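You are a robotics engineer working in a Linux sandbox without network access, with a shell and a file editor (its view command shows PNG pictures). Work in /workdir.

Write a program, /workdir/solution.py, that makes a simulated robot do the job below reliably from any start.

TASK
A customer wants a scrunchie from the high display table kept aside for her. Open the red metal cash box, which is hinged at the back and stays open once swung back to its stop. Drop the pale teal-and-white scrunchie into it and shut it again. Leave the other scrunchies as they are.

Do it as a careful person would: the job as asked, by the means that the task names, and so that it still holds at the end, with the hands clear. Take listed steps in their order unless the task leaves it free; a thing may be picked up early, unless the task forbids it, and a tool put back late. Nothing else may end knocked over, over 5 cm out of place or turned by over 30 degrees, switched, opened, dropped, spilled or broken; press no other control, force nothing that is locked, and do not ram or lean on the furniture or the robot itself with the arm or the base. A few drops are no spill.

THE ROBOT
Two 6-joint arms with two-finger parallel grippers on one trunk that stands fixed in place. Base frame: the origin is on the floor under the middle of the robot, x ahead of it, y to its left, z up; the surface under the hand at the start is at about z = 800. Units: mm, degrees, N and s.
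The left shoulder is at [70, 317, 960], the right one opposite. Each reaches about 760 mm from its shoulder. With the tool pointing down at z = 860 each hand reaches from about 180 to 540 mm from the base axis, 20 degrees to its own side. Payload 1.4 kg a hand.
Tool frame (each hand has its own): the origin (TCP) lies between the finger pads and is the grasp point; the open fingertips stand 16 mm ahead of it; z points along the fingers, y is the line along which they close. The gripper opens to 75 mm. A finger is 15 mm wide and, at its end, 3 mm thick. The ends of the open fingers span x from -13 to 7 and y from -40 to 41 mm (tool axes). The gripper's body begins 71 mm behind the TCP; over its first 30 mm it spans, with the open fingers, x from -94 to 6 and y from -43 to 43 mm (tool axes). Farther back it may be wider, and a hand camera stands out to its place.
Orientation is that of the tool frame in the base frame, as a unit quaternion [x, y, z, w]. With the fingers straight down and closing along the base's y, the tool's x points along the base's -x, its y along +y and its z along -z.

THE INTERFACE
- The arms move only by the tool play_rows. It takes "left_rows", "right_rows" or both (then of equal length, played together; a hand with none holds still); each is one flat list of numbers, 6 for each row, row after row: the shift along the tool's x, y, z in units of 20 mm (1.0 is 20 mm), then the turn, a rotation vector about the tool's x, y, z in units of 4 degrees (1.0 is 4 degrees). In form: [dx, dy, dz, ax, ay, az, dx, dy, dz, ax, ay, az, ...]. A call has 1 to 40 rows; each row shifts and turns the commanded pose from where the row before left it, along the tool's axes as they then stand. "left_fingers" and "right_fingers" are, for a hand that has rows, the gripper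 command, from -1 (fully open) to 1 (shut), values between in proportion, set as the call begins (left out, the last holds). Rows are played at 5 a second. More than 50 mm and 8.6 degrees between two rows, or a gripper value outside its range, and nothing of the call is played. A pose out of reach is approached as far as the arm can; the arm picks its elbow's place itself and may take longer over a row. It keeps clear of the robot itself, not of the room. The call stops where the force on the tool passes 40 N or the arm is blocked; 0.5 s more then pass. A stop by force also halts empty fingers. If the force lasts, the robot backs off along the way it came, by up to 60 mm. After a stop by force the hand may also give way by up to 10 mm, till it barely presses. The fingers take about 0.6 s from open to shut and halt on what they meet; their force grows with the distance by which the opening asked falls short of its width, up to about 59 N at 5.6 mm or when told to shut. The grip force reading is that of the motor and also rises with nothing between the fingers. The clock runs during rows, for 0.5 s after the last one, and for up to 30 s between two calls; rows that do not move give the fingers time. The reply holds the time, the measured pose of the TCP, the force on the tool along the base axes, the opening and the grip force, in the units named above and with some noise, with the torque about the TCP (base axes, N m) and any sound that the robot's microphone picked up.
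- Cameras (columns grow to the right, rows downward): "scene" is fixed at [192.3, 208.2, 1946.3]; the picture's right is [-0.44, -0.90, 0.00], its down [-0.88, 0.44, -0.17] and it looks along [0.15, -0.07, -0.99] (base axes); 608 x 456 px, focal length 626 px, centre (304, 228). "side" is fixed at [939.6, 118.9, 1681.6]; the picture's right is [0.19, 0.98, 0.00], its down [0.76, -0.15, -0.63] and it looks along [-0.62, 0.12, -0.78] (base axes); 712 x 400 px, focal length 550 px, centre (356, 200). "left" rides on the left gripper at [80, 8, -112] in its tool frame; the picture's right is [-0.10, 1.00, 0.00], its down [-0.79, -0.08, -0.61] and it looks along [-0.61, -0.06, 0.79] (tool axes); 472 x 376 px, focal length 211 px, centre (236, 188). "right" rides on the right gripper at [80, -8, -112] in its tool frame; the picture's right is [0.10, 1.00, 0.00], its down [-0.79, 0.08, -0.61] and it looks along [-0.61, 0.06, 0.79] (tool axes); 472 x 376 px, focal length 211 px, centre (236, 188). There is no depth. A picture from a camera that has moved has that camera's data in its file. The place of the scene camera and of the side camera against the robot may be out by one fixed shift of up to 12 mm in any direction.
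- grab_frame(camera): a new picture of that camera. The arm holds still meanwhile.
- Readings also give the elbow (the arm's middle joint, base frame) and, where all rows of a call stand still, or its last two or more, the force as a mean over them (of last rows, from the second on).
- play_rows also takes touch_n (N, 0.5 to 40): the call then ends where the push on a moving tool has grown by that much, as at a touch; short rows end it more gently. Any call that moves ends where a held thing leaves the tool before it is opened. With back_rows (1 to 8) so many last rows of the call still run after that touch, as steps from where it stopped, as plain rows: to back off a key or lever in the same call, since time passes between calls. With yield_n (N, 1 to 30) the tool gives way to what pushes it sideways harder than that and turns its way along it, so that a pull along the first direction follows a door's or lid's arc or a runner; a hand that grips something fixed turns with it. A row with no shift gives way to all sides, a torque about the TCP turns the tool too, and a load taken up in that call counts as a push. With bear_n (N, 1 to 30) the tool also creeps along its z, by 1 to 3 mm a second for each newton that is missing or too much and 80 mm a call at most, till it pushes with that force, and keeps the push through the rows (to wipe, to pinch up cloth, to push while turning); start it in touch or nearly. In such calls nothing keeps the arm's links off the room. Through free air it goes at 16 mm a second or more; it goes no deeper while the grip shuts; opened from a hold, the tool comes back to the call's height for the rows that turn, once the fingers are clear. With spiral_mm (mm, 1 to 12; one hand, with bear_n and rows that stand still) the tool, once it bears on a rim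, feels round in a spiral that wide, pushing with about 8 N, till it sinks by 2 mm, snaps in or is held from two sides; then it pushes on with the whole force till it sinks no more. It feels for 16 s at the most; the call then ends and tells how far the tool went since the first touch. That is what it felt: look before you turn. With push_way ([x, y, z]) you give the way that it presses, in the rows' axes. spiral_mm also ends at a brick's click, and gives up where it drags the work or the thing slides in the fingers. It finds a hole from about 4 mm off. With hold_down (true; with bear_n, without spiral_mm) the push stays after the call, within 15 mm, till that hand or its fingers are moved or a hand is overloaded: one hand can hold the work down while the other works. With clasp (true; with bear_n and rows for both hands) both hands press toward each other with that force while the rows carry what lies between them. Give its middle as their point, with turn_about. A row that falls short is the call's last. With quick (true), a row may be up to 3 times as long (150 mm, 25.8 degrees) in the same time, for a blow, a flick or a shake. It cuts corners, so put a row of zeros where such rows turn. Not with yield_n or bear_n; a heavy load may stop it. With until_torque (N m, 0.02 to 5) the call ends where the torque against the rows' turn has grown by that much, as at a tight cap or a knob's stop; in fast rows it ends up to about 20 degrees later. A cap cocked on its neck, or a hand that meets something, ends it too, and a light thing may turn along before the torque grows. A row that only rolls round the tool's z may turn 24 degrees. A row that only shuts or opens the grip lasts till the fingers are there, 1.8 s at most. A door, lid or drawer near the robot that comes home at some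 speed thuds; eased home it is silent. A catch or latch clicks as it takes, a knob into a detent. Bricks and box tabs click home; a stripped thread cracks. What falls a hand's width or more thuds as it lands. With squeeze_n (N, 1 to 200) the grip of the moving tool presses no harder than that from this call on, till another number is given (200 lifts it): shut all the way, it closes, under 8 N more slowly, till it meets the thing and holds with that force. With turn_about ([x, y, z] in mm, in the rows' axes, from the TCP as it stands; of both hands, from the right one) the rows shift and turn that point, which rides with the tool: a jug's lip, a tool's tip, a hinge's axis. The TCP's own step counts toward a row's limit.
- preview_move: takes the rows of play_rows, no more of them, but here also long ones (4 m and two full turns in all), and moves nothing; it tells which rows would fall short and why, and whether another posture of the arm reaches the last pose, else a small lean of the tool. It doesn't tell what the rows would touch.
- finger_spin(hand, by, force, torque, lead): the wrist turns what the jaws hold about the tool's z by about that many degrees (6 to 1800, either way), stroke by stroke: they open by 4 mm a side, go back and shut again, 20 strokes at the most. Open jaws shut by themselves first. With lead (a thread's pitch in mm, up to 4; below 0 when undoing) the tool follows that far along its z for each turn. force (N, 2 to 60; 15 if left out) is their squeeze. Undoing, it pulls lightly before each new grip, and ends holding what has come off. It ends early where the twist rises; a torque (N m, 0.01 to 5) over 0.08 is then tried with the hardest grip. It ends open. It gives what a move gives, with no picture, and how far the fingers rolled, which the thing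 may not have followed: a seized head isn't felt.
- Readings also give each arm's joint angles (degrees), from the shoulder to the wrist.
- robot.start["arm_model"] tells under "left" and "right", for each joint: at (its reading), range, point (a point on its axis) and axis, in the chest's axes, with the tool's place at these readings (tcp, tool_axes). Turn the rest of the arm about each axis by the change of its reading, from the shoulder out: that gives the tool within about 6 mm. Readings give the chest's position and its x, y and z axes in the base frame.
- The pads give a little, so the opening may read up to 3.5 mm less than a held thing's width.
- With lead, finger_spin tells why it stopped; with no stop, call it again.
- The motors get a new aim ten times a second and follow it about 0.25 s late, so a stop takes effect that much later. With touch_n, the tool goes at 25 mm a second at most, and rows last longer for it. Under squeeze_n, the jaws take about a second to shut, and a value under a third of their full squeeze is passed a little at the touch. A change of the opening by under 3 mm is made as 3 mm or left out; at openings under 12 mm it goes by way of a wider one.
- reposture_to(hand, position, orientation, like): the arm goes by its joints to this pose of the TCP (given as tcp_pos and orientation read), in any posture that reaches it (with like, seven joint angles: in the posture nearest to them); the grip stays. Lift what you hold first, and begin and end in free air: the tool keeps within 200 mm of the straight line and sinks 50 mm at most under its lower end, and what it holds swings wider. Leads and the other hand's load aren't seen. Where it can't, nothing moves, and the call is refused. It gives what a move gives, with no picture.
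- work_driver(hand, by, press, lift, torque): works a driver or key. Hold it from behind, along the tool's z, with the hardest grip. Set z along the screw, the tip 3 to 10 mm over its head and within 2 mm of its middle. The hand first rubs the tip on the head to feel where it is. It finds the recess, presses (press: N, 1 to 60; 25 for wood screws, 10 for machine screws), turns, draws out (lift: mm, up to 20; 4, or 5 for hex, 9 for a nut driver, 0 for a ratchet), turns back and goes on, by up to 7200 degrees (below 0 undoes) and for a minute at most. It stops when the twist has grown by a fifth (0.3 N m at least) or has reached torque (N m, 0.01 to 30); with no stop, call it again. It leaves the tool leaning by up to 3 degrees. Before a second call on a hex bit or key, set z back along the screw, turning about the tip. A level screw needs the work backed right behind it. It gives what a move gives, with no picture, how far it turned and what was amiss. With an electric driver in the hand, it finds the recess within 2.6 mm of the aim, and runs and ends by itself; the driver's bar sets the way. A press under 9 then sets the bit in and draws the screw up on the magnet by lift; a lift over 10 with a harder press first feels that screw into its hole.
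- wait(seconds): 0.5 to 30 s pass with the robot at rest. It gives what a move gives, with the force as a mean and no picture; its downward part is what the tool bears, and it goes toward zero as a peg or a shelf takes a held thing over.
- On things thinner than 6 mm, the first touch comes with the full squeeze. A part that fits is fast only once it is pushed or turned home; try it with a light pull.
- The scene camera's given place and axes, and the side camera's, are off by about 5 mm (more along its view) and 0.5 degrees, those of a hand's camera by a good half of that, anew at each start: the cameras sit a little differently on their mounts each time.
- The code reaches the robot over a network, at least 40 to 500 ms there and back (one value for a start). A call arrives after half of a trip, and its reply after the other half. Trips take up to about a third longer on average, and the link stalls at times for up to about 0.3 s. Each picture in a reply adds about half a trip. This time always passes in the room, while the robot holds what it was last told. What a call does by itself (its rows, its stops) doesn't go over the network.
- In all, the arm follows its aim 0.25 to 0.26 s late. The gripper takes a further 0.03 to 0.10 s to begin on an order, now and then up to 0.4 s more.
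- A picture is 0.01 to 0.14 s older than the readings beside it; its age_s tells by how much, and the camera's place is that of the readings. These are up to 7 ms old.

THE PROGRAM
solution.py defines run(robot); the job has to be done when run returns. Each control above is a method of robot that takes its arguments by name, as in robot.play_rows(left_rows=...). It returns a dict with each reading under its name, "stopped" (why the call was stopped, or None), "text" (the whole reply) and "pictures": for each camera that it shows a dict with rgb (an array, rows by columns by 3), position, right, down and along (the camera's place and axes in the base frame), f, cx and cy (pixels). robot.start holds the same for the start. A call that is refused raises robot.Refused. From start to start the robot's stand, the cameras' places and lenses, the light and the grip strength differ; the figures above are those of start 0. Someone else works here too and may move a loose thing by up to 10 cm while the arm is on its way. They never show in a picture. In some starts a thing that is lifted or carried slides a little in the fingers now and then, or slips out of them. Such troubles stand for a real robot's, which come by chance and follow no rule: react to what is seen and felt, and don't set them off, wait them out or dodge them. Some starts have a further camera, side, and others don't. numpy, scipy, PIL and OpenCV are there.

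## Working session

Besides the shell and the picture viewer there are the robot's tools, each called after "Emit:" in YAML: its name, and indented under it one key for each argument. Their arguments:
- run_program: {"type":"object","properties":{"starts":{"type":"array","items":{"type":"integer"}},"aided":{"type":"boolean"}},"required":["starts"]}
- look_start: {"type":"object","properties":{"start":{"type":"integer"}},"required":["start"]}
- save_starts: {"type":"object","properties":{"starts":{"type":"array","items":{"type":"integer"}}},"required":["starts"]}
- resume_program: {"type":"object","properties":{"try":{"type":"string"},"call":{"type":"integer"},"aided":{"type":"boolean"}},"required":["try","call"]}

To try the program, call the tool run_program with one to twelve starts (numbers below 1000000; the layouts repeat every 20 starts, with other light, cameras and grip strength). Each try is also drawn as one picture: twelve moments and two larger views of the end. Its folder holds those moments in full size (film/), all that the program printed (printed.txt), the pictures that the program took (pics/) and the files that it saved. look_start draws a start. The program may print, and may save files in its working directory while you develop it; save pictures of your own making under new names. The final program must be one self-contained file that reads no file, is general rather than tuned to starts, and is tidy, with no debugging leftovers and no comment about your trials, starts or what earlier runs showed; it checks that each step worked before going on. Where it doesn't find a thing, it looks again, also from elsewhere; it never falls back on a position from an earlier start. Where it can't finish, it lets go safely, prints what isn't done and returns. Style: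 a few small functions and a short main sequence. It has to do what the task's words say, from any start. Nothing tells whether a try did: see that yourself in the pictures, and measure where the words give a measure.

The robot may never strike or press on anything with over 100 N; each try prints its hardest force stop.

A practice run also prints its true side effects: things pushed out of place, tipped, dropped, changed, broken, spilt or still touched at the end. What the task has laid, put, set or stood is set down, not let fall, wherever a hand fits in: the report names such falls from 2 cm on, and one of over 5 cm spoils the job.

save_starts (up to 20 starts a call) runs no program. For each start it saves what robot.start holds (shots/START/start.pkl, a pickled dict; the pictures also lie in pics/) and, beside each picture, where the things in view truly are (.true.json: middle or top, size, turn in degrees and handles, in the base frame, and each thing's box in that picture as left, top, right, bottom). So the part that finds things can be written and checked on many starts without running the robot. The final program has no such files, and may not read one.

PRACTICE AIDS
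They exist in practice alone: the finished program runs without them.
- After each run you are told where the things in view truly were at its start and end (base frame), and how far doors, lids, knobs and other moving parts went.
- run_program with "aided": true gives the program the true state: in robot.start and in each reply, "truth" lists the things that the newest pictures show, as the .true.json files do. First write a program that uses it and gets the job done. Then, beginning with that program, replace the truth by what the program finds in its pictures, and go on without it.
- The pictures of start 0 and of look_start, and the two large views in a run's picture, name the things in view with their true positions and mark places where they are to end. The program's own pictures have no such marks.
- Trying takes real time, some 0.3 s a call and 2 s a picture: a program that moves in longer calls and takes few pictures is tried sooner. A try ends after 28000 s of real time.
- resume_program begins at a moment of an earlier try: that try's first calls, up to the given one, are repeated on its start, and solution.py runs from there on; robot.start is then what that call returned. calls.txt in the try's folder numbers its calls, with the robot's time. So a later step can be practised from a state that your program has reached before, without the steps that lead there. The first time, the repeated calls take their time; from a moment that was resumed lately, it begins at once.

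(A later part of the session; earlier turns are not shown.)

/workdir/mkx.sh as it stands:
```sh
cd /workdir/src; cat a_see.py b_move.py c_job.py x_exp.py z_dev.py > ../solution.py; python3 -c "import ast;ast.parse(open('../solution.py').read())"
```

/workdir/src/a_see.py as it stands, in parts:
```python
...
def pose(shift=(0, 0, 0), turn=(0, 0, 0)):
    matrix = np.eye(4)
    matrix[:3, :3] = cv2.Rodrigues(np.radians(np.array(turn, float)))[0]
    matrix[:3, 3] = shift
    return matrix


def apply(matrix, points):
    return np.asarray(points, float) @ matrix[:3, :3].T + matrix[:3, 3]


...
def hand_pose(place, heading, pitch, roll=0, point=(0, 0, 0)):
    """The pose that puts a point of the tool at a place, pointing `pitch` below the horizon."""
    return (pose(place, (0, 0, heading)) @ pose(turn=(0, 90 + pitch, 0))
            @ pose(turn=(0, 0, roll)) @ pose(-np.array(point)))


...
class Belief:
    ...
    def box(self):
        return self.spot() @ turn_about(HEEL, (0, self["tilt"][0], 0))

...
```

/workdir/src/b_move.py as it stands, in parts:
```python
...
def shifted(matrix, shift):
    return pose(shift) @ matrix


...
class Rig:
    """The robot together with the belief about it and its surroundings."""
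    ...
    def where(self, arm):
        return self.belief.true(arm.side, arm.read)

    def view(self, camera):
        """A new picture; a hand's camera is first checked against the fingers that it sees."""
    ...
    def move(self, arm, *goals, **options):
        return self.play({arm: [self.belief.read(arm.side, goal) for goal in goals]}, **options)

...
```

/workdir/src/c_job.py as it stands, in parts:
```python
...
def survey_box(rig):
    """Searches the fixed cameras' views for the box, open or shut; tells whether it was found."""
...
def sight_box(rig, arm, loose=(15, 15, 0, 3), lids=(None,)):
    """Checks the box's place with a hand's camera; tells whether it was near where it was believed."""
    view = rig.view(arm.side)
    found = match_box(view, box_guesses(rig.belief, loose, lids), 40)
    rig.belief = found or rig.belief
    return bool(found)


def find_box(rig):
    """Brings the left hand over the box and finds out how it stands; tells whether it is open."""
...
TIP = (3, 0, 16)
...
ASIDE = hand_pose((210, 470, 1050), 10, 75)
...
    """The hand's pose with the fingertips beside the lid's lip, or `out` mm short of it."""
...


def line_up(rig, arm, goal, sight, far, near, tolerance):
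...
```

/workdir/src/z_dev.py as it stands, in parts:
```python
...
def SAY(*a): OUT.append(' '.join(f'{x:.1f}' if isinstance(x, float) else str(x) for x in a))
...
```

```bash
cd /workdir; cat src/c_job.py
```

```text
# ---------------------------------------------------------------- finding things

def match_box(view, guesses, reach):
    """Fits the box to a view, starting from the guesses whose shadows suit it best."""
    found = [(*view.search(guess, BOX_PARTS, redness, reach), guess) for guess in guesses]
    fits = [(score, *view.fit(guess, BOX_PARTS, redness, ["box", "lid", "tilt"], shift))
            for score, shift, guess in sorted(found, key=lambda entry: -entry[0])[:2]]
    score, fitted, share = max(fits, key=lambda fit: fit[0] + fit[2])
    NOTE("box", view, fitted, BOX_PARTS, redness, score, [round(f[0] + f[2], 2) for f in fits], share)
    return fitted if score > 0.3 and share > 0.35 else None


def box_guesses(belief, loose, lids=(None,), turns=(0,)):
    for turn in turns:
        for lid in lids:
            guess = belief.copy()
            guess["box"] += (0, 0, 0, turn)
            guess.loosen("box", loose)
            if lid is not None:
                guess.reset("lid", lid, 1)
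            yield guess


def survey_box(rig):
    """Searches the fixed cameras' views for the box, open or shut; tells whether it was found."""
    found = None
    for view in map(rig.view, rig.fixed):
        if found:
            found = match_box(view, [found], 40) or found
        else:
            guesses = box_guesses(rig.belief, (200, 200, 0, 20), (0, LID_STOP), range(-40, 41, 10))
            found = match_box(view, guesses, 300)
    rig.belief = found or rig.belief
    return bool(found)


def sight_box(rig, arm, loose=(15, 15, 0, 3), lids=(None,)):
    """Checks the box's place with a hand's camera; tells whether it was near where it was believed."""
    view = rig.view(arm.side)
    found = match_box(view, box_guesses(rig.belief, loose, lids), 40)
    rig.belief = found or rig.belief
    return bool(found)


def find_box(rig):
    """Brings the left hand over the box and finds out how it stands; tells whether it is open."""
    for side in (0, 0, 80, -40):
        rig.move(rig.left, in_box(rig.belief, (-80, side, 190), 0, 72), still=1, left_fingers=-1)
        if sight_box(rig, rig.left, (3, 3, 0, 1), (0, LID_STOP)):
            return rig.belief["lid"][0] > 50
        rig.move(rig.left, ASIDE)
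        survey_box(rig)
    raise Unfinished("the cash box was not found")


def match_scrunchie(view, belief, reach):
    score, shift = view.search(belief, SCRUNCHIE_PARTS, tealness, reach)
    size = view.focal / norm(belief["scrunchie"] - view.camera(belief)[:3, 3])
    fitted, share = view.fit(belief, SCRUNCHIE_PARTS, paleness, ["scrunchie", "ruffle"], shift,
                             [3 + 6 * size, 3 + 4 * size, 2 + 4 * size], max(1, 2 * size))
    NOTE("scrunchie", view, fitted, SCRUNCHIE_PARTS, paleness, score, shift, share)
    return fitted if score > 0.12 and share > 0.35 else None


def survey_scrunchie(rig):
    """Searches the fixed cameras' views for the teal scrunchie; tells whether it was found."""
    found = None
    for view in map(rig.view, rig.fixed):
        guess = rig.belief.copy()
        guess.reset("scrunchie", guess["scrunchie"], (300, 300, 150))
        found = match_scrunchie(view, found or guess, 60 if found else 400) or found
    rig.belief = found or rig.belief
    return bool(found)


def sight_scrunchie(rig, loose, reach):
    view, guess = rig.view("left"), rig.belief.copy()
    guess.loosen("scrunchie", loose)
    found = match_scrunchie(view, guess, reach)
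    rig.belief = found or rig.belief
    return bool(found)


# ---------------------------------------------------------------- opening

PIVOT = (-2, 0, 16)
TIP = (3, 0, 16)
GRASP = np.array([-88, 0, 51])
TILT = 12
ASIDE = hand_pose((210, 470, 1050), 10, 75)
ACROSS = [hand_pose((220, -280, 1000), 20, 75), hand_pose((160, -140, 1000), 40, 52)]


def in_box(belief, place, heading, pitch, roll=0, point=TIP):
    return belief.box() @ hand_pose(place, heading, pitch, roll, point)


def at_lip(belief, angle, pitch=47, out=0):
    """The hand's pose with the fingertips beside the lid's lip, or `out` mm short of it."""
    return belief.lid(angle) @ hand_pose((-85 - out, 0, 53), 0, pitch - angle, point=PIVOT)


def line_up(rig, arm, goal, sight, far, near, tolerance):
    """Runs a hand up to `goal(near)` till it arrives true, for its joints stick and sag.

    Gives the shift that makes a command come true, or None if the target is lost from sight.
    """
    lead = np.zeros(3)
    for _ in range(7):
        run_up = [shifted(goal(out), lead) for out in (far, near)]
        if not (rig.move(arm, *run_up, step=7, still=2) and sight()):
            return None
        error = (goal(near) - rig.where(arm))[:3, 3]
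        SAY('servo', error @ rig.belief.box()[:3, :3], lead)
        if np.all(abs(error @ rig.belief.box()[:3, :3]) < tolerance):
            break
        lead += 0.65 * error
    return (rig.belief.true(arm.side, arm.aim) - rig.where(arm))[:3, 3]


def pinch_lip(rig):
    """Takes the lip by its ends, which fit narrowly between the open fingers."""
    def goal(out):
        return at_lip(rig.belief, 0, out=out)

    def sight():
        return sight_box(rig, rig.left, (1, 1, 0, 0.2), (0,))

    for _ in range(4):
        rig.move(rig.left, goal(45), still=1, left_fingers=-1)
        found = sight_box(rig, rig.left, (6, 6, 0, 1.5), (0,))
        lead = line_up(rig, rig.left, goal, sight, 28, 9, (5, 1.1, 2.5)) if found else None
        if lead is None:
            break
        rig.move(rig.left, shifted(goal(-3), lead), step=4, still=1)
        calm = rig.left.aim
        for push in (2, 4):
            rig.play({rig.left: [rig.left.strain(rig.belief.box()[:3, 0] * push) @ calm]}, step=4, still=1)
        rig.grip(rig.left, 0, squeeze_n=200)
        rig.play({rig.left: [calm]})
        SAY('pinch', rig.left.width, apply(inv(rig.belief.box()) @ rig.where(rig.left), PIVOT))
        if holds_lip(rig):
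            return True
        rig.grip(rig.left, 75)
    return False


def holds_lip(rig):
    return 65 < rig.left.width < 72.5


def lip_angle(rig, axis):
    """How far the hand has lifted the lip, as a turn about the box's heel or hinge."""
    lip = apply(inv(rig.belief.spot()) @ rig.where(rig.left), PIVOT)
    arm = GRASP - axis
    return np.degrees(np.arcsin(np.clip((lip[2] - axis[2]) / norm(arm), -1, 1)) - np.arcsin(arm[2] / norm(arm)))


def tilt_box(rig):
    """Lifts the box's front by the lip, which makes room for the right hand under the left."""
    left, belief = rig.left, rig.belief
    raised = belief.spot() @ turn_about(HEEL, (0, TILT, 0)) @ inv(belief.spot()) @ rig.where(left)
    lead = (0, 0, 20)
    for _ in range(3):
        rig.move(left, shifted(raised, lead), step=8, turn=3, still=2)
        error = (raised - rig.where(left))[2, 3]
        SHOW(rig, f'tilt {error:.1f}')
        if error < 4:
            break
        lead += np.array([0, 0, error])
    belief.reset("tilt", lip_angle(rig, HEEL), 1.5)
    return sight_box(rig, left, (8, 8, 0, 3), (0,))


def stem_path(belief):
    """The right hand's way to the box's front, close to the trunk and clear of the displays."""
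    return ACROSS + [belief.spot() @ hand_pose((x, y, z), *angles, TIP) for x, y, z, *angles in (
        (-205, -150, 140, 32, 45, 0), (-170, -60, 115, 33, 38, 20), (-145, -36, 78, 23, 27, 88))]


def stem_box(rig):
    """Sets the right hand's fingertips against the box's front, under the lip."""
    def goal(out):
        return rig.belief.spot() @ hand_pose(apply(inv(rig.belief.spot()) @ rig.belief.box(), (-78, -6, 18)),
                                             16, 21, 88, np.add(TIP, (0, 0, out)))

    def sight():
        return sight_box(rig, rig.right, (0, 0, 0, 0))

    if not (rig.move(rig.right, *stem_path(rig.belief), still=1, right_fingers=1) and sight()):
        return False
    SHOW(rig, 'stem0')
    lead = line_up(rig, rig.right, goal, sight, 45, 22, (10, 6, 4))
    SHOW(rig, 'stem1'); rig.view('left')
    return lead is not None and rig.move(rig.right, shifted(goal(-5), lead), step=5, still=1)


def pry(rig):
    """Lifts the lip against the right hand, which holds the box down by friction."""
    left, right, axes = rig.left, rig.right, rig.belief.box()[:3, :3]
    calm = {arm: arm.aim for arm in (left, right)}
    SHOW(rig, 'stem2'); rig.view('left'); rig.view('right')
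    for pull in range(5, 33, 3):
        height = left.read[2, 3]
        done = rig.play({left: [left.strain(axes @ (-pull, 0, 0.68 * pull)) @ calm[left]],
                         right: [right.strain(axes @ (pull, 0, -0.45 * pull)) @ calm[right]]}, step=5, turn=2, still=1)
        SHOW(rig, f'pull {pull}')
        if not done or not holds_lip(rig) or left.read[2, 3] - height > 9:
            break
    rig.play({left: [shifted(left.read, (0, 0, 10))], right: [right.read]}, step=10, still=1)
    SHOW(rig, f'pull end')


def free_catch(rig):
    """The catch outweighs the box, so it takes both hands to free it."""
    tilt_box(rig)
    if stem_box(rig):
        pry(rig)
    rig.move(rig.right, rig.where(rig.right) @ pose((0, 0, -35)), step=8, still=1)
    SHOW(rig, f'pull back')
    rig.belief.reset("tilt", 0, 0.05)
    rig.move(rig.right, *stem_path(rig.belief)[::-1], step=20)
    return holds_lip(rig)


def follow_lid(rig):
    """Updates the box and its lid from the hand on the lip; tells whether the lid alone is lifted."""
    belief = rig.belief
    lip = apply(rig.where(rig.left), PIVOT)
    angle = lip_angle(rig, HINGE)
    belief["box"] += np.append((lip - apply(belief.lid(angle), GRASP))[:2], (0, 0))
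    belief.reset("lid", angle, 2)
    foot = rig.view("left").shade(belief, Belief.box, [(-78, y, 14) for y in range(-60, 61, 10)], redness)
    SAY('foot', foot)
    return foot > 0.5 and sight_box(rig, rig.left, (8, 8, 0, 4))


def slide_box(rig, spot):
    """Slides the box by its lip back to its spot, where the lid swings clear of its neighbours."""
    for _ in range(4):
        off = inv(rig.belief.box()) @ spot
        rear = apply(off, HINGE) - HINGE
        SHOW(rig, f'slide {off[:2, 3]} {rear[:2]}')
        if abs(off[0, 3]) < 12 and abs(off[1, 3]) < 6 and abs(rear[1]) < 5:
            break
        goal = spot @ inv(rig.belief.box()) @ rig.belief.true("left", rig.left.aim)
        rig.move(rig.left, goal, step=5, turn=2, still=1)
        follow_lid(rig)


def swing_open(rig):
    """Takes the lip along its arc. The hand tilts along as far as it can, or it rolls off the lip."""
    steep, last = (rig.steepest(rig.left, lambda pitch: [at_lip(rig.belief, angle + 2, pitch + 2)],
                                range(82, 45, -6)) for angle in (85, LID_STOP))
    angles = np.linspace(rig.belief["lid"][0] + 4, LID_STOP, 20)
    pitches = np.interp(angles, (10, 45, 85, LID_STOP), (50, 78, steep, last))
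    rig.move(rig.left, *[at_lip(rig.belief, a, p) for a, p in zip(angles, pitches)],
             step=10, still=2, squeeze_n=30)
    SHOW(rig, f'swing {steep} {last}')


def let_go(rig):
    rig.relax(rig.left)
    rig.grip(rig.left, 75)
    rig.move(rig.left, shifted(rig.where(rig.left), rig.belief.box()[:3, :3] @ (-50, 0, 15)), step=12)


def open_box(rig):
    if find_box(rig):
        return True
    spot = rig.belief.box() @ pose((0, 2, 0))
    freed = pinch_lip(rig) and free_catch(rig)
    if freed and follow_lid(rig):
        slide_box(rig, spot)
        swing_open(rig)
    elif freed:
        rig.move(rig.left, at_lip(rig.belief, 0), step=5)
    let_go(rig)
    return find_box(rig)


# ---------------------------------------------------------------- the scrunchie

def at_scrunchie(belief, centre, pitch, out=0):
    """The hand's pose astride the ring's right wall, or `out` mm short of it."""
    frame = pose(centre, (0, 0, belief["box"][3]))
    slope = np.radians(min(90, pitch + 10))
    place = (-out * np.cos(slope), -29, -11 + out * np.sin(slope))
    return frame @ hand_pose(place, 0, pitch, point=(2, 0, 15))


def holds_scrunchie(rig):
    return 4 < rig.left.width < 40


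def pick_scrunchie(rig):
    left = rig.left

    def goal(out):
        return at_scrunchie(rig.belief, rig.belief["scrunchie"], pitch, out)

    def looks(pitch):
        above = at_scrunchie(rig.belief, rig.belief["scrunchie"], pitch, 80)
        return [shifted(above, rig.belief.box()[:3, :3] @ (-20, side, 0)) for side in (80, 0)]

    pitch = rig.steepest(left, lambda pitch: looks(pitch) + [at_scrunchie(rig.belief, rig.belief["scrunchie"], pitch, 55)],
                         range(78, 45, -5))
    SAY('pitch', pitch)
    rig.belief.reset("ruffle", 2, 4)
    for k, loose, reach in ((0, (60, 60, 30), 150), (1, (1, 1, 0), 40)):
        rig.move(left, looks(pitch)[k], still=1, left_fingers=jaws(54))
        if not sight_scrunchie(rig, loose, reach):
            return None
    lead = line_up(rig, left, goal, lambda: sight_scrunchie(rig, (1, 1, 0), 30), 60, 35, (3, 3, 5))
    if lead is None:
        return None
    rig.move(left, shifted(goal(0), lead), step=6, still=2)
    SAY('down', apply(inv(rig.belief.scrunchie()) @ rig.where(left), TIP) @ rig.belief.box()[:3, :3], left.force); rig.view('left')
    rig.grip(left, 0, squeeze_n=20)
    SAY('grip', left.width); rig.view('left')
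    rig.move(left, shifted(goal(60), lead), step=10)
    SAY('lift', left.width); rig.view('left')
    return pitch if holds_scrunchie(rig) else None


def lay_scrunchie(rig, pitch):
    left, spot = rig.left, apply(rig.belief.box(), (0, 10, 22))
    if rig.move(left, in_box(rig.belief, (20, 130, 235), 0, pitch), at_scrunchie(rig.belief, spot, pitch, 120), step=20, still=1):
        sight_box(rig, left, (5, 5, 0, 1))
        spot = apply(rig.belief.box(), (0, 10, 22))
        rig.move(left, at_scrunchie(rig.belief, spot, pitch, 30), step=15, still=1)
        lead = (rig.belief.true("left", left.aim) - rig.where(left))[:3, 3]
        rig.move(left, shifted(at_scrunchie(rig.belief, spot, pitch), lead), step=6, still=2)
        SHOW(rig, 'laid')
        rig.grip(left, 54)
        rig.move(left, at_scrunchie(rig.belief, spot, pitch, 60), step=10)
        rig.belief.reset("scrunchie", spot, (20, 20, 5))
        rig.move(left, at_scrunchie(rig.belief, spot, pitch, 120), still=1)


def scrunchie_in_box(rig):
    if not sight_scrunchie(rig, (20, 20, 0), 80):
        return False
    place = apply(inv(rig.belief.box()), rig.belief["scrunchie"])
    SAY('in box', place)
    return bool(np.all(abs(place) < (50, 90, 40)))


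def stow_scrunchie(rig):
    rig.move(rig.left, ASIDE)
    survey_scrunchie(rig)
    pitch = pick_scrunchie(rig)
    if pitch is None:
        return False
    lay_scrunchie(rig, pitch)
    return scrunchie_in_box(rig)


# ---------------------------------------------------------------- shutting

CAGE = 62


def at_edge(belief, angle, pitch, depth, upper, gap=0):
    """The pose with the lid's front edge between the fingers, `depth` mm up the upper or lower pad."""
    edge, pad = ((-80, 55, 78), CAGE / 2 - gap) if upper else ((-83, 55, 53), -CAGE / 2)
    return belief.lid(angle) @ hand_pose(edge, 0, pitch - angle, 90, (3, pad, 16 - depth))


def lower_lid(rig):
    """Tips the lid forward with the upper finger and lets it down on the lower one."""
    left = rig.left
    top = rig.steepest(left, lambda pitch: [at_edge(rig.belief, LID_STOP, pitch, depth, True, 10)
                                            for depth in (-25, 25)], (70, 64, 59, 55, 50, 45))
    SAY('top', top)
    rig.move(left, in_box(rig.belief, (20, 55, 260), 0, top, 45),
             at_edge(rig.belief, LID_STOP, top, -25, True, 10), still=1, left_fingers=jaws(CAGE))
    sight_box(rig, left, (5, 5, 0, 1), (LID_STOP,))
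    rig.move(left, at_edge(rig.belief, LID_STOP, top, 25, True, 10), step=8, still=1)
    SHOW(rig, 'caged')
    rig.move(left, *[at_edge(rig.belief, a, np.interp(a, (80, LID_STOP), (66, top)), 25, True)
                     for a in range(LID_STOP, 74, -5)], step=6)
    SHOW(rig, 'tipped')
    rig.move(left, *[at_edge(rig.belief, a, np.interp(a, (10, 60), (44, 66)), np.interp(a, (10, 60), (17, 30)), False)
                     for a in range(60, 9, -5)], step=9, still=1)
    SHOW(rig, 'low')
    rig.move(left, at_edge(rig.belief, 3, 44, 15, False), step=5, still=1)
    SHOW(rig, 'down')
    for _ in range(2):
        if rig.move(left, at_edge(rig.belief, 1, 44, -22, False), step=4, left_fingers=-1):
            break
    SHOW(rig, 'out')
    rig.move(left, in_box(rig.belief, (-90, 40, 140), 0, 60, 70))


def press_lid(rig):
    left = rig.left
    rig.move(left, in_box(rig.belief, (-58, 0, 120), 0, 85), left_fingers=1)
    rig.move(left, in_box(rig.belief, (-58, 0, 84), 0, 85), step=8, still=1)
    for k in range(12):
        if rig.clicked or left.force[2] > 30:
            break
        rig.play({left: [shifted(left.aim, (0, 0, -6))]}, step=4)
        SHOW(rig, f'press {k}')
    rig.move(left, in_box(rig.belief, (-58, 0, 130), 0, 85), step=15)


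def shut_box(rig):
    rig.clicked = False
    if rig.belief["lid"][0] > 50:
        lower_lid(rig)
    if find_box(rig):
        return False
    if not rig.clicked:
        press_lid(rig)
    return not find_box(rig) and rig.clicked


def run(robot):
    rig = Rig(robot)
    rig.belief["box"], rig.belief["scrunchie"] = (400, 150, 0, 0), (400, 300, 930)
    survey_box(rig)
    survey_scrunchie(rig)
    rig.view("right")
    rig.move(rig.left, ASIDE)
    SAY('open', open_box(rig))
    if rig.belief["lid"][0] < 50: return
    SAY('stow', stow_scrunchie(rig))
    SAY('shut', shut_box(rig))
    SHOW(rig, 'end')
```

```bash
cd /workdir; cat runs/027_start1/out.txt; cat runs/027_start1/calls.txt | tail -40; ls runs/027_start1 runs/027_start1/pics runs/027_start1/film; cat tools/guard.py; cat tools/p17.py; cat tools/coll.py
```

```text
  fit0 box scene 0.78 [1.7 1.6] sh 0.93 tilt -0.0 lid 0.0/None err [-1.9 -3.  -0.7  0.2]
  fit1 box side 0.80 [1.8] sh 1.00 tilt -0.0 lid -0.1/None err [-1.   0.9 -0.7  0.2]
  fit2 box left 0.61 [1.4 0.8] sh 0.81 tilt -0.0 lid 0.4/-0.0 err [ 0.6  1.2 -2.4 -0.1]
  fit3 box left 0.59 [1.3] sh 0.75 tilt -0.0 lid -0.5/-0.0 err [ 7.5  2.4 -1.2 -1.2]
  fit4 box left 0.62 [1.1] sh 0.47 tilt 0.0 lid -0.3/-0.0 err [ 8.1  4.2 -1.3 -0.9]
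servo [ 2.5 -0.5 -1.1] [0. 0. 0.]
pinch 69.8 [-87.5   0.1  50.1]
tilt -6.8  l [-88.3   1.2  87.1] F[-2.3  0.9 -8.7] w69.8 box [-1.8  1.3 18. ] 0.0 14 lid 0.1
  fit5 box left 0.51 [1.1] sh 0.58 tilt 11.7 lid -0.3/0.1 err [ 6.3 11.2 -1.1  0.2]
  fit6 box right 0.44 [1.1] sh 0.68 tilt 11.5 lid -0.2/0.1 err [ 6.9 11.8 -2.4  0. ]
stem0  l [-101.5   -5.5   53.3] F[-0.4  0.4 -7.4] w69.8 M[-1  0  0] h0p52 r [-156.5  -37.4   43.9] F[-0.1  0.2  2. ] w0.0 M[-1  0  1] h23p15 box [-5.5  1.4 18.3] 0.0 14 lid 0.1
  fit7 box right 0.37 [1.1] sh 0.71 tilt 11.5 lid -0.5/0.1 err [ 4.5 18.4 -1.6  1.2]
servo [-3.7  9.2  0.1] [0. 0. 0.]
  fit8 box right 0.43 [1.1] sh 0.67 tilt 11.5 lid -0.4/0.1 err [ 5.  18.5 -1.6  1.2]
servo [ 4.9 -4.6 -3.2] [-3.6  5.3  0.6]
stem1  l [-101.3   -5.    53.2] F[-0.4  0.2 -7. ] w69.8 M[-1  0  1] h0p52 r [-103.8   -7.1   25.1] F[-4.2 -4.6  1.5] w0.0 M[ 0 -1  0] h15p10 box [-5.5  1.4 18.3] 0.0 14 lid 0.1
stem2  l [-101.1   -5.    53.4] F[ 0.2  1.2 -8.1] w69.8 M[-3  1 -1] h0p52 r [-84.3   7.5  15. ] F[-6.7 -4.6  1. ] w0.0 M[ 1 -1 -1] h17p10 box [-5.3  2.4 18.3] 0.0 14 lid 0.1
pull 5  l [-102.4   -5.1   54.6] F[ 6.5  0.1 -7.2] w69.8 M[-1  2  0] h-0p52 r [-72.1 -14.6  -9.9] F[-4.3 -0.6  0. ] w0.0 M[ 1 -1  0] h14p13 box [-5.3  2.4 18.3] -1.0 15 lid 0.1
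pull 8  l [-105.3   -5.2   54.6] F[ 6.8  0.9 -9.6] w69.8 M[-1  2  0] h-0p53 r [-69.2 -20.2 -13.4] F[-6.7 -0.8  1.4] w0.0 M[ 0 -1 -1] h13p14 box [-7.6  1.8 18.9] 0.0 15 lid 0.1
  ! 31 stopped in row 5 (left hand): the arm was blocked (arm near the other arm); the commanded pose is no
pull 11  l [-104.6   -5.    52.2] F[ 1.1 -0.4 -2.8] w69.8 M[2 0 0] h0p53 r [-72.7 -16.4 -14.6] F[-0.1 -0.4 -0.1] w0.0 M[ 1 -1  0] h14p14 box [-8.4  2.  17.7] 0.0 14 lid 0.1
pull end  l [-105.9   -4.7   53.6] F[ 0.7  0.3 -9.2] w69.8 M[-1  1 -1] h0p53 r [-72.7 -16.5 -14.7] F[-1.6 -0.6  0.1] w0.0 M[0 0 0] h14p14 box [-9.3  2.2 17.5] 0.0 15 lid 0.1
pull back  l [-106.3   -4.6   53.5] F[ 0.6  1.2 -7.8] w69.8 M[ 0 -1 -1] h0p54 r [-100.4  -30.2  -14.3] F[ 4.   4.6 -3.1] w0.0 M[-1  1  0] h13p15 box [-9.3  2.2 17.5] 0.0 15 lid 0.1
foot 0.105948076
end  l [-88.5   0.1  88.5] F[-0.7  1.6 -7. ] w69.8 box [-8.6  2.9 19. ] -1.0 14 lid 0.1
1 0.1 s grab_frame
2 2.2 s grab_frame
3 2.7 s grab_frame
4 5.3 s play_rows
5 8.1 s play_rows
6 8.2 s grab_frame
7 11.6 s play_rows
8 11.7 s grab_frame
9 15.1 s play_rows
10 15.1 s grab_frame
11 17.9 s play_rows
12 19.4 s play_rows
13 21.0 s play_rows
14 23.0 s play_rows
15 23.7 s play_rows
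16 26.1 s play_rows
17 26.1 s grab_frame
18 35.7 s play_rows
19 36.4 s play_rows
20 36.5 s grab_frame
21 40.4 s play_rows
22 40.5 s grab_frame
23 44.0 s play_rows
24 44.0 s grab_frame
25 44.8 s grab_frame
26 47.4 s play_rows
27 47.5 s grab_frame
28 47.9 s grab_frame
29 50.1 s play_rows
30 51.5 s play_rows
31 52.9 s play_rows
32 54.1 s play_rows
33 55.8 s play_rows
34 64.4 s play_rows
35 65.5 s play_rows
36 65.6 s grab_frame
runs/027_start1:
calls.txt
film
film.png
fit000.jpg
fit001.jpg
fit002.jpg
fit003.jpg
fit004.jpg
fit005.jpg
fit006.jpg
fit007.jpg
fit008.jpg
log.pkl
out.txt
pics
printed.txt
solution.py

runs/027_start1/film:
00_0s.png
01_0s.png
02_5s.png
03_12s.png
04_18s.png
05_23s.png
06_36s.png
07_44s.png
08_50s.png
09_56s.png
10_64s.png
11_66s.png

runs/027_start1/pics:
000_left.json
000_left.png
000_right.json
000_right.png
000_scene.json
000_scene.png
000_side.json
000_side.png
001_scene.json
001_scene.png
002_side.json
002_side.png
003_right.json
003_right.png
007_left.json
007_left.png
010_left.json
010_left.png
012_left.json
012_left.png
021_left.json
021_left.png
025_right.json
025_right.png
027_right.json
027_right.png
030_right.json
030_right.png
031_left.json
031_left.png
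033_left.json
033_left.png
034_right.json
034_right.png
045_left.json
045_left.png
import sys,pickle,os,copy,numpy as np
sys.path.insert(0,'/workdir/tools')
from coll import *
run=sys.argv[1]; d='/workdir/runs/'+run; L=pickle.load(open(d+'/log.pkl','rb')); os.makedirs('/tmp/rp',exist_ok=True); os.chdir('/tmp/rp')
m={}; exec(open(d+'/solution.py').read(),m); it=iter(enumerate(L[1:],1)); rec=[]; rigs=[]
init=m['Rig'].__init__
def i2(s,r): init(s,r); rigs.append(s)
m['Rig'].__init__=i2
class Fake:
    start=L[0]; Refused=KeyError
    def __getattr__(s,n):
        def f(**k):
            i,r=next(it); g=rigs[0]; rec.append((i,n,g.left.aim,g.right.aim,r)); return r
        return f
try: m['run'](Fake())
except StopIteration: pass
def pts(h,M,r):
    q0=np.array(r[h+'_joint angles'])[[0,1,3,4,5,6]]; return arm(h,M[:3,3],M[:3,:3],r[h+'_width'],q0)[0]
def meas(h,r):
    M=np.eye(4); M[:3,3]=r[h+'_tcp_pos']; M[:3,:3]=Rot.from_quat(r[h+'_orientation']).as_matrix(); return M
def near(A,B,MA,MB):
    D=np.linalg.norm(A[:,None,:3]-B[None,:,:3],axis=2)-A[:,None,3]-B[None,:,3]; a,b=np.unravel_index(D.argmin(),D.shape)
    return f"{D.min():.0f} {(A[a,:3]-MA[:3,3])@MA[:3,:3]}{(B[b,:3]-MB[:3,3])@MB[:3,:3]}"
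for i,n,la,ra,r in rec:
    if n=='play_rows' and int(sys.argv[2])<=i<=int(sys.argv[3]):
        lm,rm=meas('left',r),meas('right',r); LA,RA,LM,RM=pts('left',la,r),pts('right',ra,r),pts('left',lm,r),pts('right',rm,r)
        print(i,'cc',near(LA,RA,la,ra),'cm',near(LA,RM,la,rm),'mc',near(LM,RA,lm,ra).split()[0],'mm',near(LM,RM,lm,rm).split()[0],'dl',(la-lm)[:3,3]@Rb,'dr',(ra-rm)[:3,3]@Rb,r['stopped'] and 'STOP')
from coll import *
from functools import lru_cache
CS=[np.array(c,float) for c in((386,172,800),(422,208,800),(457,243,800))]
def T(t):
    R=Rot.from_euler('y',t,degrees=True).as_matrix(); e=np.array([75.7,0,0]); return R,e-R@e
@lru_cache(None)
def leftpts(i,t,lp=49):
    Q,o=T(t); R=tool(11,lp+t,0); return arm('left',CS[i]+Rb@(Q@[-89,0,51]+o)-R@[-2,0,16],R,69)[0]
def ev(t,x,l,z,hd,ph,roll,lay=(0,2)):
    out=[]; Q,o=T(t)
    for i in lay:
        c,LA=CS[i],leftpts(i,round(t,1))
        R=tool(11+hd,ph,roll); p=c+Rb@(Q@[x,l,z]+o)-R@[3,0,16]; A,q=arm('right',p,R,0,np.array([55,44,110,-40,96,11+roll*.9]))
        if A is None: return None
        far=(A[:,:3]-p)@R[:,2]<-30
        d=clear(A,c); d['table']=clear(A[far],c)['table']; d['left']=between(A,LA)
        Y=A.copy(); Y[:,:3]=((A[:,:3]-c)@Rb-o)@Q
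        d['box']=boxd(Y[far],(-84,-125,0),(83,125,82)).min(); del d['hat']
        d['trunk']=(np.hypot(A[:,0],A[:,1])-A[:,3]-30).min()
        d['lim']=np.minimum(q-K['right'].rng[:,0],K['right'].rng[:,1]-q).min()
        out.append(d)
    return {n:round(min(d[n] for d in out)) for n in out[0]}
def path(W,n=4):
    W=np.array(W,float)
    for a,b in zip(W,W[1:]):
        r=[ev(*(a+(b-a)*t)) for t in np.linspace(0,1,n)]
        print(b,{n:round(min(d[n] for d in r)) for n in r[0]} if all(r) else r)
    print()
if __name__=='__main__':
  for t in(0,4,7,10):
    for v in((18,16,17,88),(18,16,21,88),(12,16,24,88),(18,24,19,84)):
        print(t,v,ev(t,-78,-14,*v))
from common import *
from kin import *
from scipy.spatial import cKDTree
np.set_printoptions(precision=0,suppress=True,linewidth=200)
st=load(0); Rb=Rot.from_euler('z',11,degrees=True).as_matrix()
K={h:Kin(st,h) for h in('left','right')}
def cap(a,b,r,n=None):
    a,b=np.array(a,float),np.array(b,float); n=n or max(2,int(np.linalg.norm(b-a)/max(r/2,5)))
    return np.c_[np.linspace(a,b,n),np.full(n,r)]
def handpts(w,h):
    P=[]
    for z,x0,x1,t in((14,-6,7,3),(0,-20,7,4),(-15,-34,7,7),(-36,-56,7,15),(-53,-74,7,23),(-68,-91,7,30)):
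        for s in(1,-1):
            for y in (w/2+2,w/2+t-2): P.append(cap((x0+2,s*y,z),(x1-2,s*y,z),2))
    for y in(-35,-12,12,35): P.append(cap((-86,y,-79),(-2,y,-79),8))
    if w<20: P+=[cap((-86,y,-64),(2,y,-64),4) for y in(-39,39)]
    P+=[cap((-44,0,-110),(-44,0,-180),31),cap((-14,0,-122),(80,0,-122),6),np.array([[86,8 if h=='left' else -8,-120,16]])]
    return np.vstack(P)
def arm(h,p,R,w,q0=None):
    k=K[h]; q,e=k.ik(p,R,q0)
    if e>1: return None,q
    _,_,P,A=k.fk(q,True); H=handpts(w,h); H[:,:3]=H[:,:3]@R.T+p
    J5=p+R@[-44,0,-190]; W=p+R@[-44,0,-240]
    W=P[3]+A[3]*((J5-P[3])@A[3]); E=P[2]+A[2]*((W-P[2])@A[2]); up=A[4]*np.sign(A[4]@np.cross(A[3],J5-W)*SG[h])
    return np.vstack([H,cap(J5,J5+up*70,33),cap(W-A[3]*15,W+A[3]*15,36),cap(W,E,35)]),q
SG={'left':1,'right':1}
for h in K:
    k=K[h]; p,R=np.array(st[h+'_tcp_pos']),tool(0,90,0); _,q=arm(h,p,R,75); _,_,P,A=k.fk(q,True); J5=p+R@[-44,0,-190]; W=P[3]+A[3]*((J5-P[3])@A[3])
    out=np.r_[(p-P[0])[:2],0]; up=A[4]*np.sign(A[4]@np.cross(A[3],J5-W)); SG[h]=np.sign(up@out)
def boxd(X,lo,hi): return np.linalg.norm(np.maximum(np.maximum(np.array(lo)-X[:,:3],X[:,:3]-hi),0),axis=1)-X[:,3]
def clear(X,c):
    Y=X.copy(); Y[:,:3]=(X[:,:3]-c)@Rb
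    return dict(pole=boxd(Y,(-158,-224,0),(-146,-212,470)).min(),bag=boxd(Y,(-85,-323,175),(-44,-122,370)).min(),hb=boxd(Y,(-47,-313,0),(18,-127,160)).min(),
      plat=boxd(X,(-200,-425,795),(159,425,857)).min(),table=boxd(Y,(-160,-600,-40),(300,400,0)).min(),hat=boxd(Y,(-170,-330,440),(60,-130,560)).min())
def between(A,B): return (np.linalg.norm(A[:,None,:3]-B[None,:,:3],axis=2)-A[:,None,3]-B[None,:,3]).min()
PLAT=880
if __name__=='__main__':
    res={}
    for c in((386,172,800),(457,243,800)):
        c=np.array(c,float); R=tool(11,52,0); LA,q=arm('left',c+Rb@[-83,0,57]-R@[-2,0,16],R,66); print(q,{k:round(v) for k,v in clear(LA,c).items()})
        for l in(-20,-45,-70,-95):
          for hd in(10,20,30,40):
            q=None
            for ph in(25,32,40,50):
              for roll in(-90,-45,0,45,90):
                R=tool(11+hd,ph,roll); A,q=arm('right',c+Rb@[-80,l,20]-R@[3,0,16],R,0,q)
                key=(l,hd,ph,roll)
                if A is None: res.setdefault(key,[]).append(dict(ik=-99)); q=None; continue
                d=clear(A,c); d['left']=between(A,LA); d['table']+=15
                Y=A.copy(); Y[:,:3]=(A[:,:3]-c)@Rb; d['lid']=boxd(Y,(-83,-125,50),(83,125,82)).min()+20
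                res.setdefault(key,[]).append(d)
    sc=sorted(((min(min(d.values()) for d in v),k,v) for k,v in res.items()),key=lambda t:-t[0])
    for s,k,v in sc[:22]: print(round(s),k,{n:round(min(d[n] for d in v)) for n in v[0]})
```

```bash
cd /workdir; cat > src/x_exp.py <<'EOF'


def run(robot):
    rig = Rig(robot)
    rig.belief["box"], rig.belief["scrunchie"] = (400, 150, 0, 0), (400, 300, 930)
    survey_box(rig)
    rig.move(rig.left, ASIDE)
    find_box(rig)
    left = rig.left
    rig.move(left, at_lip(rig.belief, 0, out=45), still=1)
    sight_box(rig, left, (3, 3, 0, 1), (0,))
    B = rig.belief.box(); push = 0
    for y, z in ((22, 31), (0, 31), (-22, 31), (0, 31), (22, 31)):
        def goal(out): return B @ hand_pose((-80 - out, y, z), 0, 42, 0, TIP)
        lead = line_up(rig, left, goal, lambda: True, 40, 15 - push, (8, 2, 2)) if rig.move(left, goal(40), left_fingers=1) else None
        rig.move(left, shifted(goal(-push - 14), lead * (0, 1, 1)), step=4, still=2)
        rig.view('left'); t = TRUTH['cash box']; T = pose((*t['centre'][:2], 800), (0, 0, t['yaw'] + 90))
        SAY('probe', y, apply(inv(T) @ rig.where(left), (8, 0, 15)), left.force @ B[:3, :3], np.array(t['centre']) - TRUTH['c0'], t['yaw'])
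        push = ((np.array(t['centre']) - TRUTH['c0']) @ B[:3, :3])[0]
    rig.move(left, goal(60))
EOF
sh mkx.sh
```

```text
(no output)
```

Emit:
run_program:
  starts: [2]
  aided: true

```text
start 2: the program crashed; ended at 16 s after 8 calls; force stops 0; side effects: none; picture: runs/028_start2/film.png
truly, at the start (base frame, mm): scrunchie middle [461.0, 438.0, 971.0], turned -10.0 degrees; cash box middle [422.0, 208.0, 826.0], turned -79.0 degrees; zip pouch middle [467.0, -201.0, 857.0], turned 100.0 degrees; shoe riser middle [479.0, -443.0, 828.0], turned 100.0 degrees; sneaker middle [480.0, -448.0, 904.0], turned 94.0 degrees; scrunchie middle [423.0, 467.0, 943.0], turned -110.0 degrees; scrunchie middle [454.0, 566.0, 943.0], turned -160.0 degrees; quilted handbag middle [449.0, -10.0, 880.0], turned 100.0 degrees; woven shoulder bag middle [401.0, -24.0, 1072.0], turned 100.0 degrees; pedestal tray middle [486.0, 498.0, 873.0], turned 100.0 degrees; scrunchie middle [491.0, 528.0, 971.0], turned -60.0 degrees; sneaker middle [620.0, -436.0, 848.0], turned 92.0 degrees; sweater on a hanger middle [121.0, 907.0, 941.0], turned 86.0 degrees; visor middle [654.0, -157.0, 836.0], turned 96.0 degrees; sweater on a hanger middle [75.0, 910.0, 941.0], turned 86.0 degrees; scrunchie middle [523.0, 434.0, 943.0], turned 100.0 degrees
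truly, at the end (base frame, mm): scrunchie middle [461.0, 438.0, 971.0], turned -10.0 degrees; cash box middle [422.0, 208.0, 826.0], turned -79.0 degrees; cash box lid middle [420.0, 207.0, 876.0], turned to -0.0 degrees (shut 0.0, open 105.0); zip pouch middle [467.0, -201.0, 857.0], turned 100.0 degrees; shoe riser middle [479.0, -443.0, 828.0], turned 100.0 degrees; sneaker middle [480.0, -448.0, 904.0], turned 94.0 degrees; quilted handbag middle [449.0, -10.0, 880.0], turned 100.0 degrees; woven shoulder bag middle [401.0, -24.0, 1072.0], turned 100.0 degrees; scrunchie middle [423.0, 467.0, 943.0], turned -110.0 degrees; sneaker middle [620.0, -436.0, 848.0], turned 92.0 degrees; scrunchie middle [523.0, 434.0, 943.0], turned 100.0 degrees; pedestal tray middle [486.0, 498.0, 873.0], turned 100.0 degrees; visor middle [654.0, -157.0, 836.0], turned 96.0 degrees; scrunchie middle [491.0, 528.0, 971.0], turned -60.0 degrees; scrunchie middle [454.0, 566.0, 943.0], turned -160.0 degrees; sunglasses middle [598.0, 454.0, 826.0], turned 82.0 degrees
truly, parts that move: cash box lid turns from 0 (shut) to 105 (open) degrees: -0 at the start, -0 to -0 on the way, -0 at the end
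Traceback (most recent call last):
  File "solution.py", line 944, in run
    try: plain_run(Spy(robot))
         ~~~~~~~~~^^^^^^^^^^^^
  File "solution.py", line 894, in run
    rig.move(left, shifted(goal(-push - 14), lead * (0, 1, 1)), step=4, still=2)
                                             ~~~~~^~~~~~~~~~~
TypeError: can't multiply sequence by non-int of type 'NoneType'
```

```bash
cd /workdir; cat runs/028_start2/out.txt; cat runs/028_start2/calls.txt
```

```text
  fit0 box scene 0.80 [1.7 1.5] sh 0.87 tilt 0.0 lid 0.1/None err [ 13.2 -10.2  -0.7  -1. ]
  fit1 box side 0.87 [1.9] sh 0.99 tilt -0.0 lid -0.2/None err [ 9.1 -2.5 -0.8 -0.5]
  fit2 box left 0.50 [1.2 0.5] sh 0.71 tilt -0.0 lid 0.1/-0.0 err [ 1.9 -3.8 -1.2 -0.1]
  fit3 box left 0.65 [1.4] sh 0.72 tilt -0.0 lid -0.2/-0.0 err [-1.4 -1.3 -2.7 -0.1]
  ! 8 left hand OOR: row 2 (row 2: the arm would meet the robot's body; short by 15.0 mm and 3.0 degrees)
1 0.2 s grab_frame
2 3.0 s grab_frame
3 5.7 s play_rows
4 8.9 s play_rows
5 9.2 s grab_frame
6 13.4 s play_rows
7 13.6 s grab_frame
8 16.0 s play_rows
```

```bash
cd /workdir; sed -i 's/(-80 - out, y, z), 0, 42, 0, TIP/(-80 - out, y, z), 0, 48, 0, TIP/; s/def goal(out): return B/def goal(out): return B/; s/lambda: True, 40, 15 - push/lambda: True, 32 - push, 14 - push/; s/rig.move(left, goal(40), left_fingers=1)/rig.move(left, goal(32 - push), left_fingers=1)/' src/x_exp.py; sh mkx.sh
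```

```text
(no output)
```

Emit:
run_program:
  starts: [1]
  aided: true

```text
start 1: the program ran to its end; ended at 46 s after 30 calls; force stops 0; side effects: float box was pushed out of place; picture: runs/029_start1/film.png
truly, at the start (base frame, mm): scrunchie middle [497.0, 473.0, 971.0], turned -10.0 degrees; cash box middle [457.0, 243.0, 826.0], turned -79.0 degrees; shoe riser middle [515.0, -407.0, 828.0], turned 100.0 degrees; sneaker middle [516.0, -412.0, 904.0], turned 94.0 degrees; zip pouch middle [503.0, -165.0, 857.0], turned 100.0 degrees; sneaker middle [656.0, -400.0, 848.0], turned 92.0 degrees; scrunchie middle [458.0, 502.0, 943.0], turned -110.0 degrees; scrunchie middle [489.0, 601.0, 943.0], turned -160.0 degrees; sweater on a hanger middle [156.0, 942.0, 941.0], turned 86.0 degrees; sweater on a hanger middle [111.0, 945.0, 941.0], turned 86.0 degrees; quilted handbag middle [484.0, 25.0, 880.0], turned 100.0 degrees; sweater on a hanger middle [65.0, 949.0, 941.0], turned 86.0 degrees; visor middle [689.0, -121.0, 836.0], turned 96.0 degrees; woven shoulder bag middle [436.0, 11.0, 1072.0], turned 100.0 degrees; pedestal tray middle [521.0, 534.0, 873.0], turned 100.0 degrees; scrunchie middle [526.0, 563.0, 971.0], turned -60.0 degrees
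truly, at the end (base frame, mm): scrunchie middle [497.0, 473.0, 971.0], turned -10.0 degrees; cash box middle [537.0, 256.0, 827.0], turned -80.0 degrees; shoe riser middle [515.0, -407.0, 828.0], turned 100.0 degrees; sneaker middle [516.0, -412.0, 904.0], turned 94.0 degrees; zip pouch middle [503.0, -165.0, 857.0], turned 100.0 degrees; cash box lid middle [535.0, 256.0, 876.0], turned to -0.0 degrees (shut 0.0, open 105.0); quilted handbag middle [485.0, 24.0, 880.0], turned 100.0 degrees; sneaker middle [656.0, -400.0, 848.0], turned 92.0 degrees; woven shoulder bag middle [436.0, 11.0, 1072.0], turned 100.0 degrees; scrunchie middle [458.0, 502.0, 943.0], turned -110.0 degrees; visor middle [689.0, -121.0, 836.0], turned 96.0 degrees; scrunchie middle [558.0, 469.0, 943.0], turned 100.0 degrees; pedestal tray middle [521.0, 534.0, 873.0], turned 100.0 degrees; buckle sandal middle [766.0, -423.0, 834.0], turned 112.0 degrees; scrunchie middle [526.0, 563.0, 971.0], turned -60.0 degrees; scrunchie middle [489.0, 601.0, 943.0], turned -160.0 degrees
truly, parts that move: cash box lid turns from 0 (shut) to 105 (open) degrees: -0 at the start, -0 to -0 on the way, -0 at the end
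```

```bash
cd /workdir; cat runs/029_start1/out.txt; ls runs/029_start1/pics
```

```text
  fit0 box scene 0.78 [1.7 1.6] sh 0.93 tilt -0.0 lid 0.0/None err [-1.9 -3.  -0.7  0.2]
  fit1 box side 0.80 [1.8] sh 1.00 tilt -0.0 lid -0.1/None err [-1.   0.9 -0.7  0.2]
  fit2 box left 0.62 [1.4 0.8] sh 0.81 tilt -0.0 lid 0.5/-0.0 err [ 0.5  1.  -2.4 -0.1]
  fit3 box left 0.60 [1.3] sh 0.68 tilt -0.0 lid -0.7/-0.0 err [ 7.9  3.  -1.5 -0.4]
servo [ 6.4 -1.9  0.9] [0. 0. 0.]
probe 22 [-98.   25.3  24.1] [-12.9   1.1   8.7] [14.  2.  1.] -80.0
servo [ 6.2 -2.   0.5] [0. 0. 0.]
servo [ 6.1 -0.1  0.7] [ 4.2 -0.5  0.3]
probe 0 [-98.3   1.8  24.9] [-10.2   0.5   5. ] [31.  5.  1.] -80.0
servo [ 7.  -2.1 -0.1] [0. 0. 0.]
servo [ 7.2 -0.5 -0.2] [ 4.7 -0.5 -0.1]
probe -22 [-97.6 -20.   25.9] [-11.1   0.3   5.9] [47.  8.  1.] -79.0
servo [ 6.4 -0.2 -0.3] [0. 0. 0.]
probe 0 [-98.    3.8  26.5] [-11.9   1.3   7.2] [63. 11.  1.] -79.0
servo [ 6.8  0.1 -1.2] [0. 0. 0.]
probe 22 [-97.9  26.   25.5] [-11.8   0.4   7.1] [80. 13.  1.] -80.0
000_left.json
000_left.png
000_right.json
000_right.png
000_scene.json
000_scene.png
000_side.json
000_side.png
001_scene.json
001_scene.png
002_side.json
002_side.png
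006_left.json
006_left.png
009_left.json
009_left.png
014_left.json
014_left.png
020_left.json
020_left.png
026_left.json
026_left.png
031_left.json
031_left.png
036_left.json
036_left.png
```

```bash
cd /workdir; sed -i 's/(-80 - out, y, z), 0, 48, 0, TIP/(-80 - out, y, z), 0, 42, 90, TIP/; s/(8, 0, 15)), left.force/(3, 0, 15.5)), left.force/; s/-push - 14/-push - 9/' src/x_exp.py; sh mkx.sh
```

```text
(no output)
```

Emit:
run_program:
  starts: [1]
  aided: true

```text
start 1: the program ran to its end; ended at 44 s after 29 calls; force stops 0; side effects: none; picture: runs/030_start1/film.png
truly, at the start (base frame, mm): scrunchie middle [497.0, 473.0, 971.0], turned -10.0 degrees; cash box middle [457.0, 243.0, 826.0], turned -79.0 degrees; shoe riser middle [515.0, -407.0, 828.0], turned 100.0 degrees; sneaker middle [516.0, -412.0, 904.0], turned 94.0 degrees; zip pouch middle [503.0, -165.0, 857.0], turned 100.0 degrees; sneaker middle [656.0, -400.0, 848.0], turned 92.0 degrees; scrunchie middle [458.0, 502.0, 943.0], turned -110.0 degrees; scrunchie middle [489.0, 601.0, 943.0], turned -160.0 degrees; sweater on a hanger middle [156.0, 942.0, 941.0], turned 86.0 degrees; sweater on a hanger middle [111.0, 945.0, 941.0], turned 86.0 degrees; quilted handbag middle [484.0, 25.0, 880.0], turned 100.0 degrees; sweater on a hanger middle [65.0, 949.0, 941.0], turned 86.0 degrees; visor middle [689.0, -121.0, 836.0], turned 96.0 degrees; woven shoulder bag middle [436.0, 11.0, 1072.0], turned 100.0 degrees; pedestal tray middle [521.0, 534.0, 873.0], turned 100.0 degrees; scrunchie middle [526.0, 563.0, 971.0], turned -60.0 degrees
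truly, at the end (base frame, mm): scrunchie middle [497.0, 473.0, 971.0], turned -10.0 degrees; cash box middle [463.0, 245.0, 827.0], turned -80.0 degrees; cash box lid middle [461.0, 244.0, 876.0], turned to -0.0 degrees (shut 0.0, open 105.0); shoe riser middle [515.0, -407.0, 828.0], turned 100.0 degrees; sneaker middle [516.0, -412.0, 904.0], turned 94.0 degrees; zip pouch middle [503.0, -165.0, 857.0], turned 100.0 degrees; quilted handbag middle [484.0, 25.0, 880.0], turned 100.0 degrees; sneaker middle [656.0, -400.0, 848.0], turned 92.0 degrees; woven shoulder bag middle [436.0, 11.0, 1072.0], turned 100.0 degrees; scrunchie middle [458.0, 502.0, 943.0], turned -110.0 degrees; visor middle [689.0, -121.0, 836.0], turned 96.0 degrees; scrunchie middle [558.0, 469.0, 943.0], turned 100.0 degrees; pedestal tray middle [521.0, 534.0, 873.0], turned 100.0 degrees; buckle sandal middle [766.0, -423.0, 834.0], turned 112.0 degrees; scrunchie middle [526.0, 563.0, 971.0], turned -60.0 degrees; scrunchie middle [489.0, 601.0, 943.0], turned -160.0 degrees
truly, parts that move: cash box lid turns from 0 (shut) to 105 (open) degrees: -0 at the start, -0 to -0 on the way, -0 at the end
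```

```bash
cd /workdir; cat runs/030_start1/out.txt | grep -v servo
```

```text
  fit0 box scene 0.78 [1.7 1.6] sh 0.93 tilt -0.0 lid 0.0/None err [-1.9 -3.  -0.7  0.2]
  fit1 box side 0.80 [1.8] sh 1.00 tilt -0.0 lid -0.1/None err [-1.   0.9 -0.7  0.2]
  fit2 box left 0.62 [1.4 0.8] sh 0.82 tilt -0.0 lid 0.6/-0.0 err [ 0.6  0.8 -2.4 -0.1]
  fit3 box left 0.59 [1.1] sh 0.55 tilt -0.0 lid -0.5/-0.0 err [ 3.6  2.4 -3.  -0.5]
probe 22 [-78.8  27.2  22.5] [-5.1  1.7  1.5] [1. 0. 1.] -79.0
probe 0 [-78.6   3.7  22.6] [-7.1  1.6  1.7] [2. 1. 1.] -79.0
probe -22 [-79.  -18.8  23.1] [-6.4  1.8  1.8] [3. 1. 1.] -79.0
probe 0 [-79.7   4.3  24. ] [-6.   1.2  2. ] [5. 1. 1.] -79.0
probe 22 [-79.9  24.6  22.8] [-6.4  1.8  1.9] [6. 2. 1.] -80.0
```

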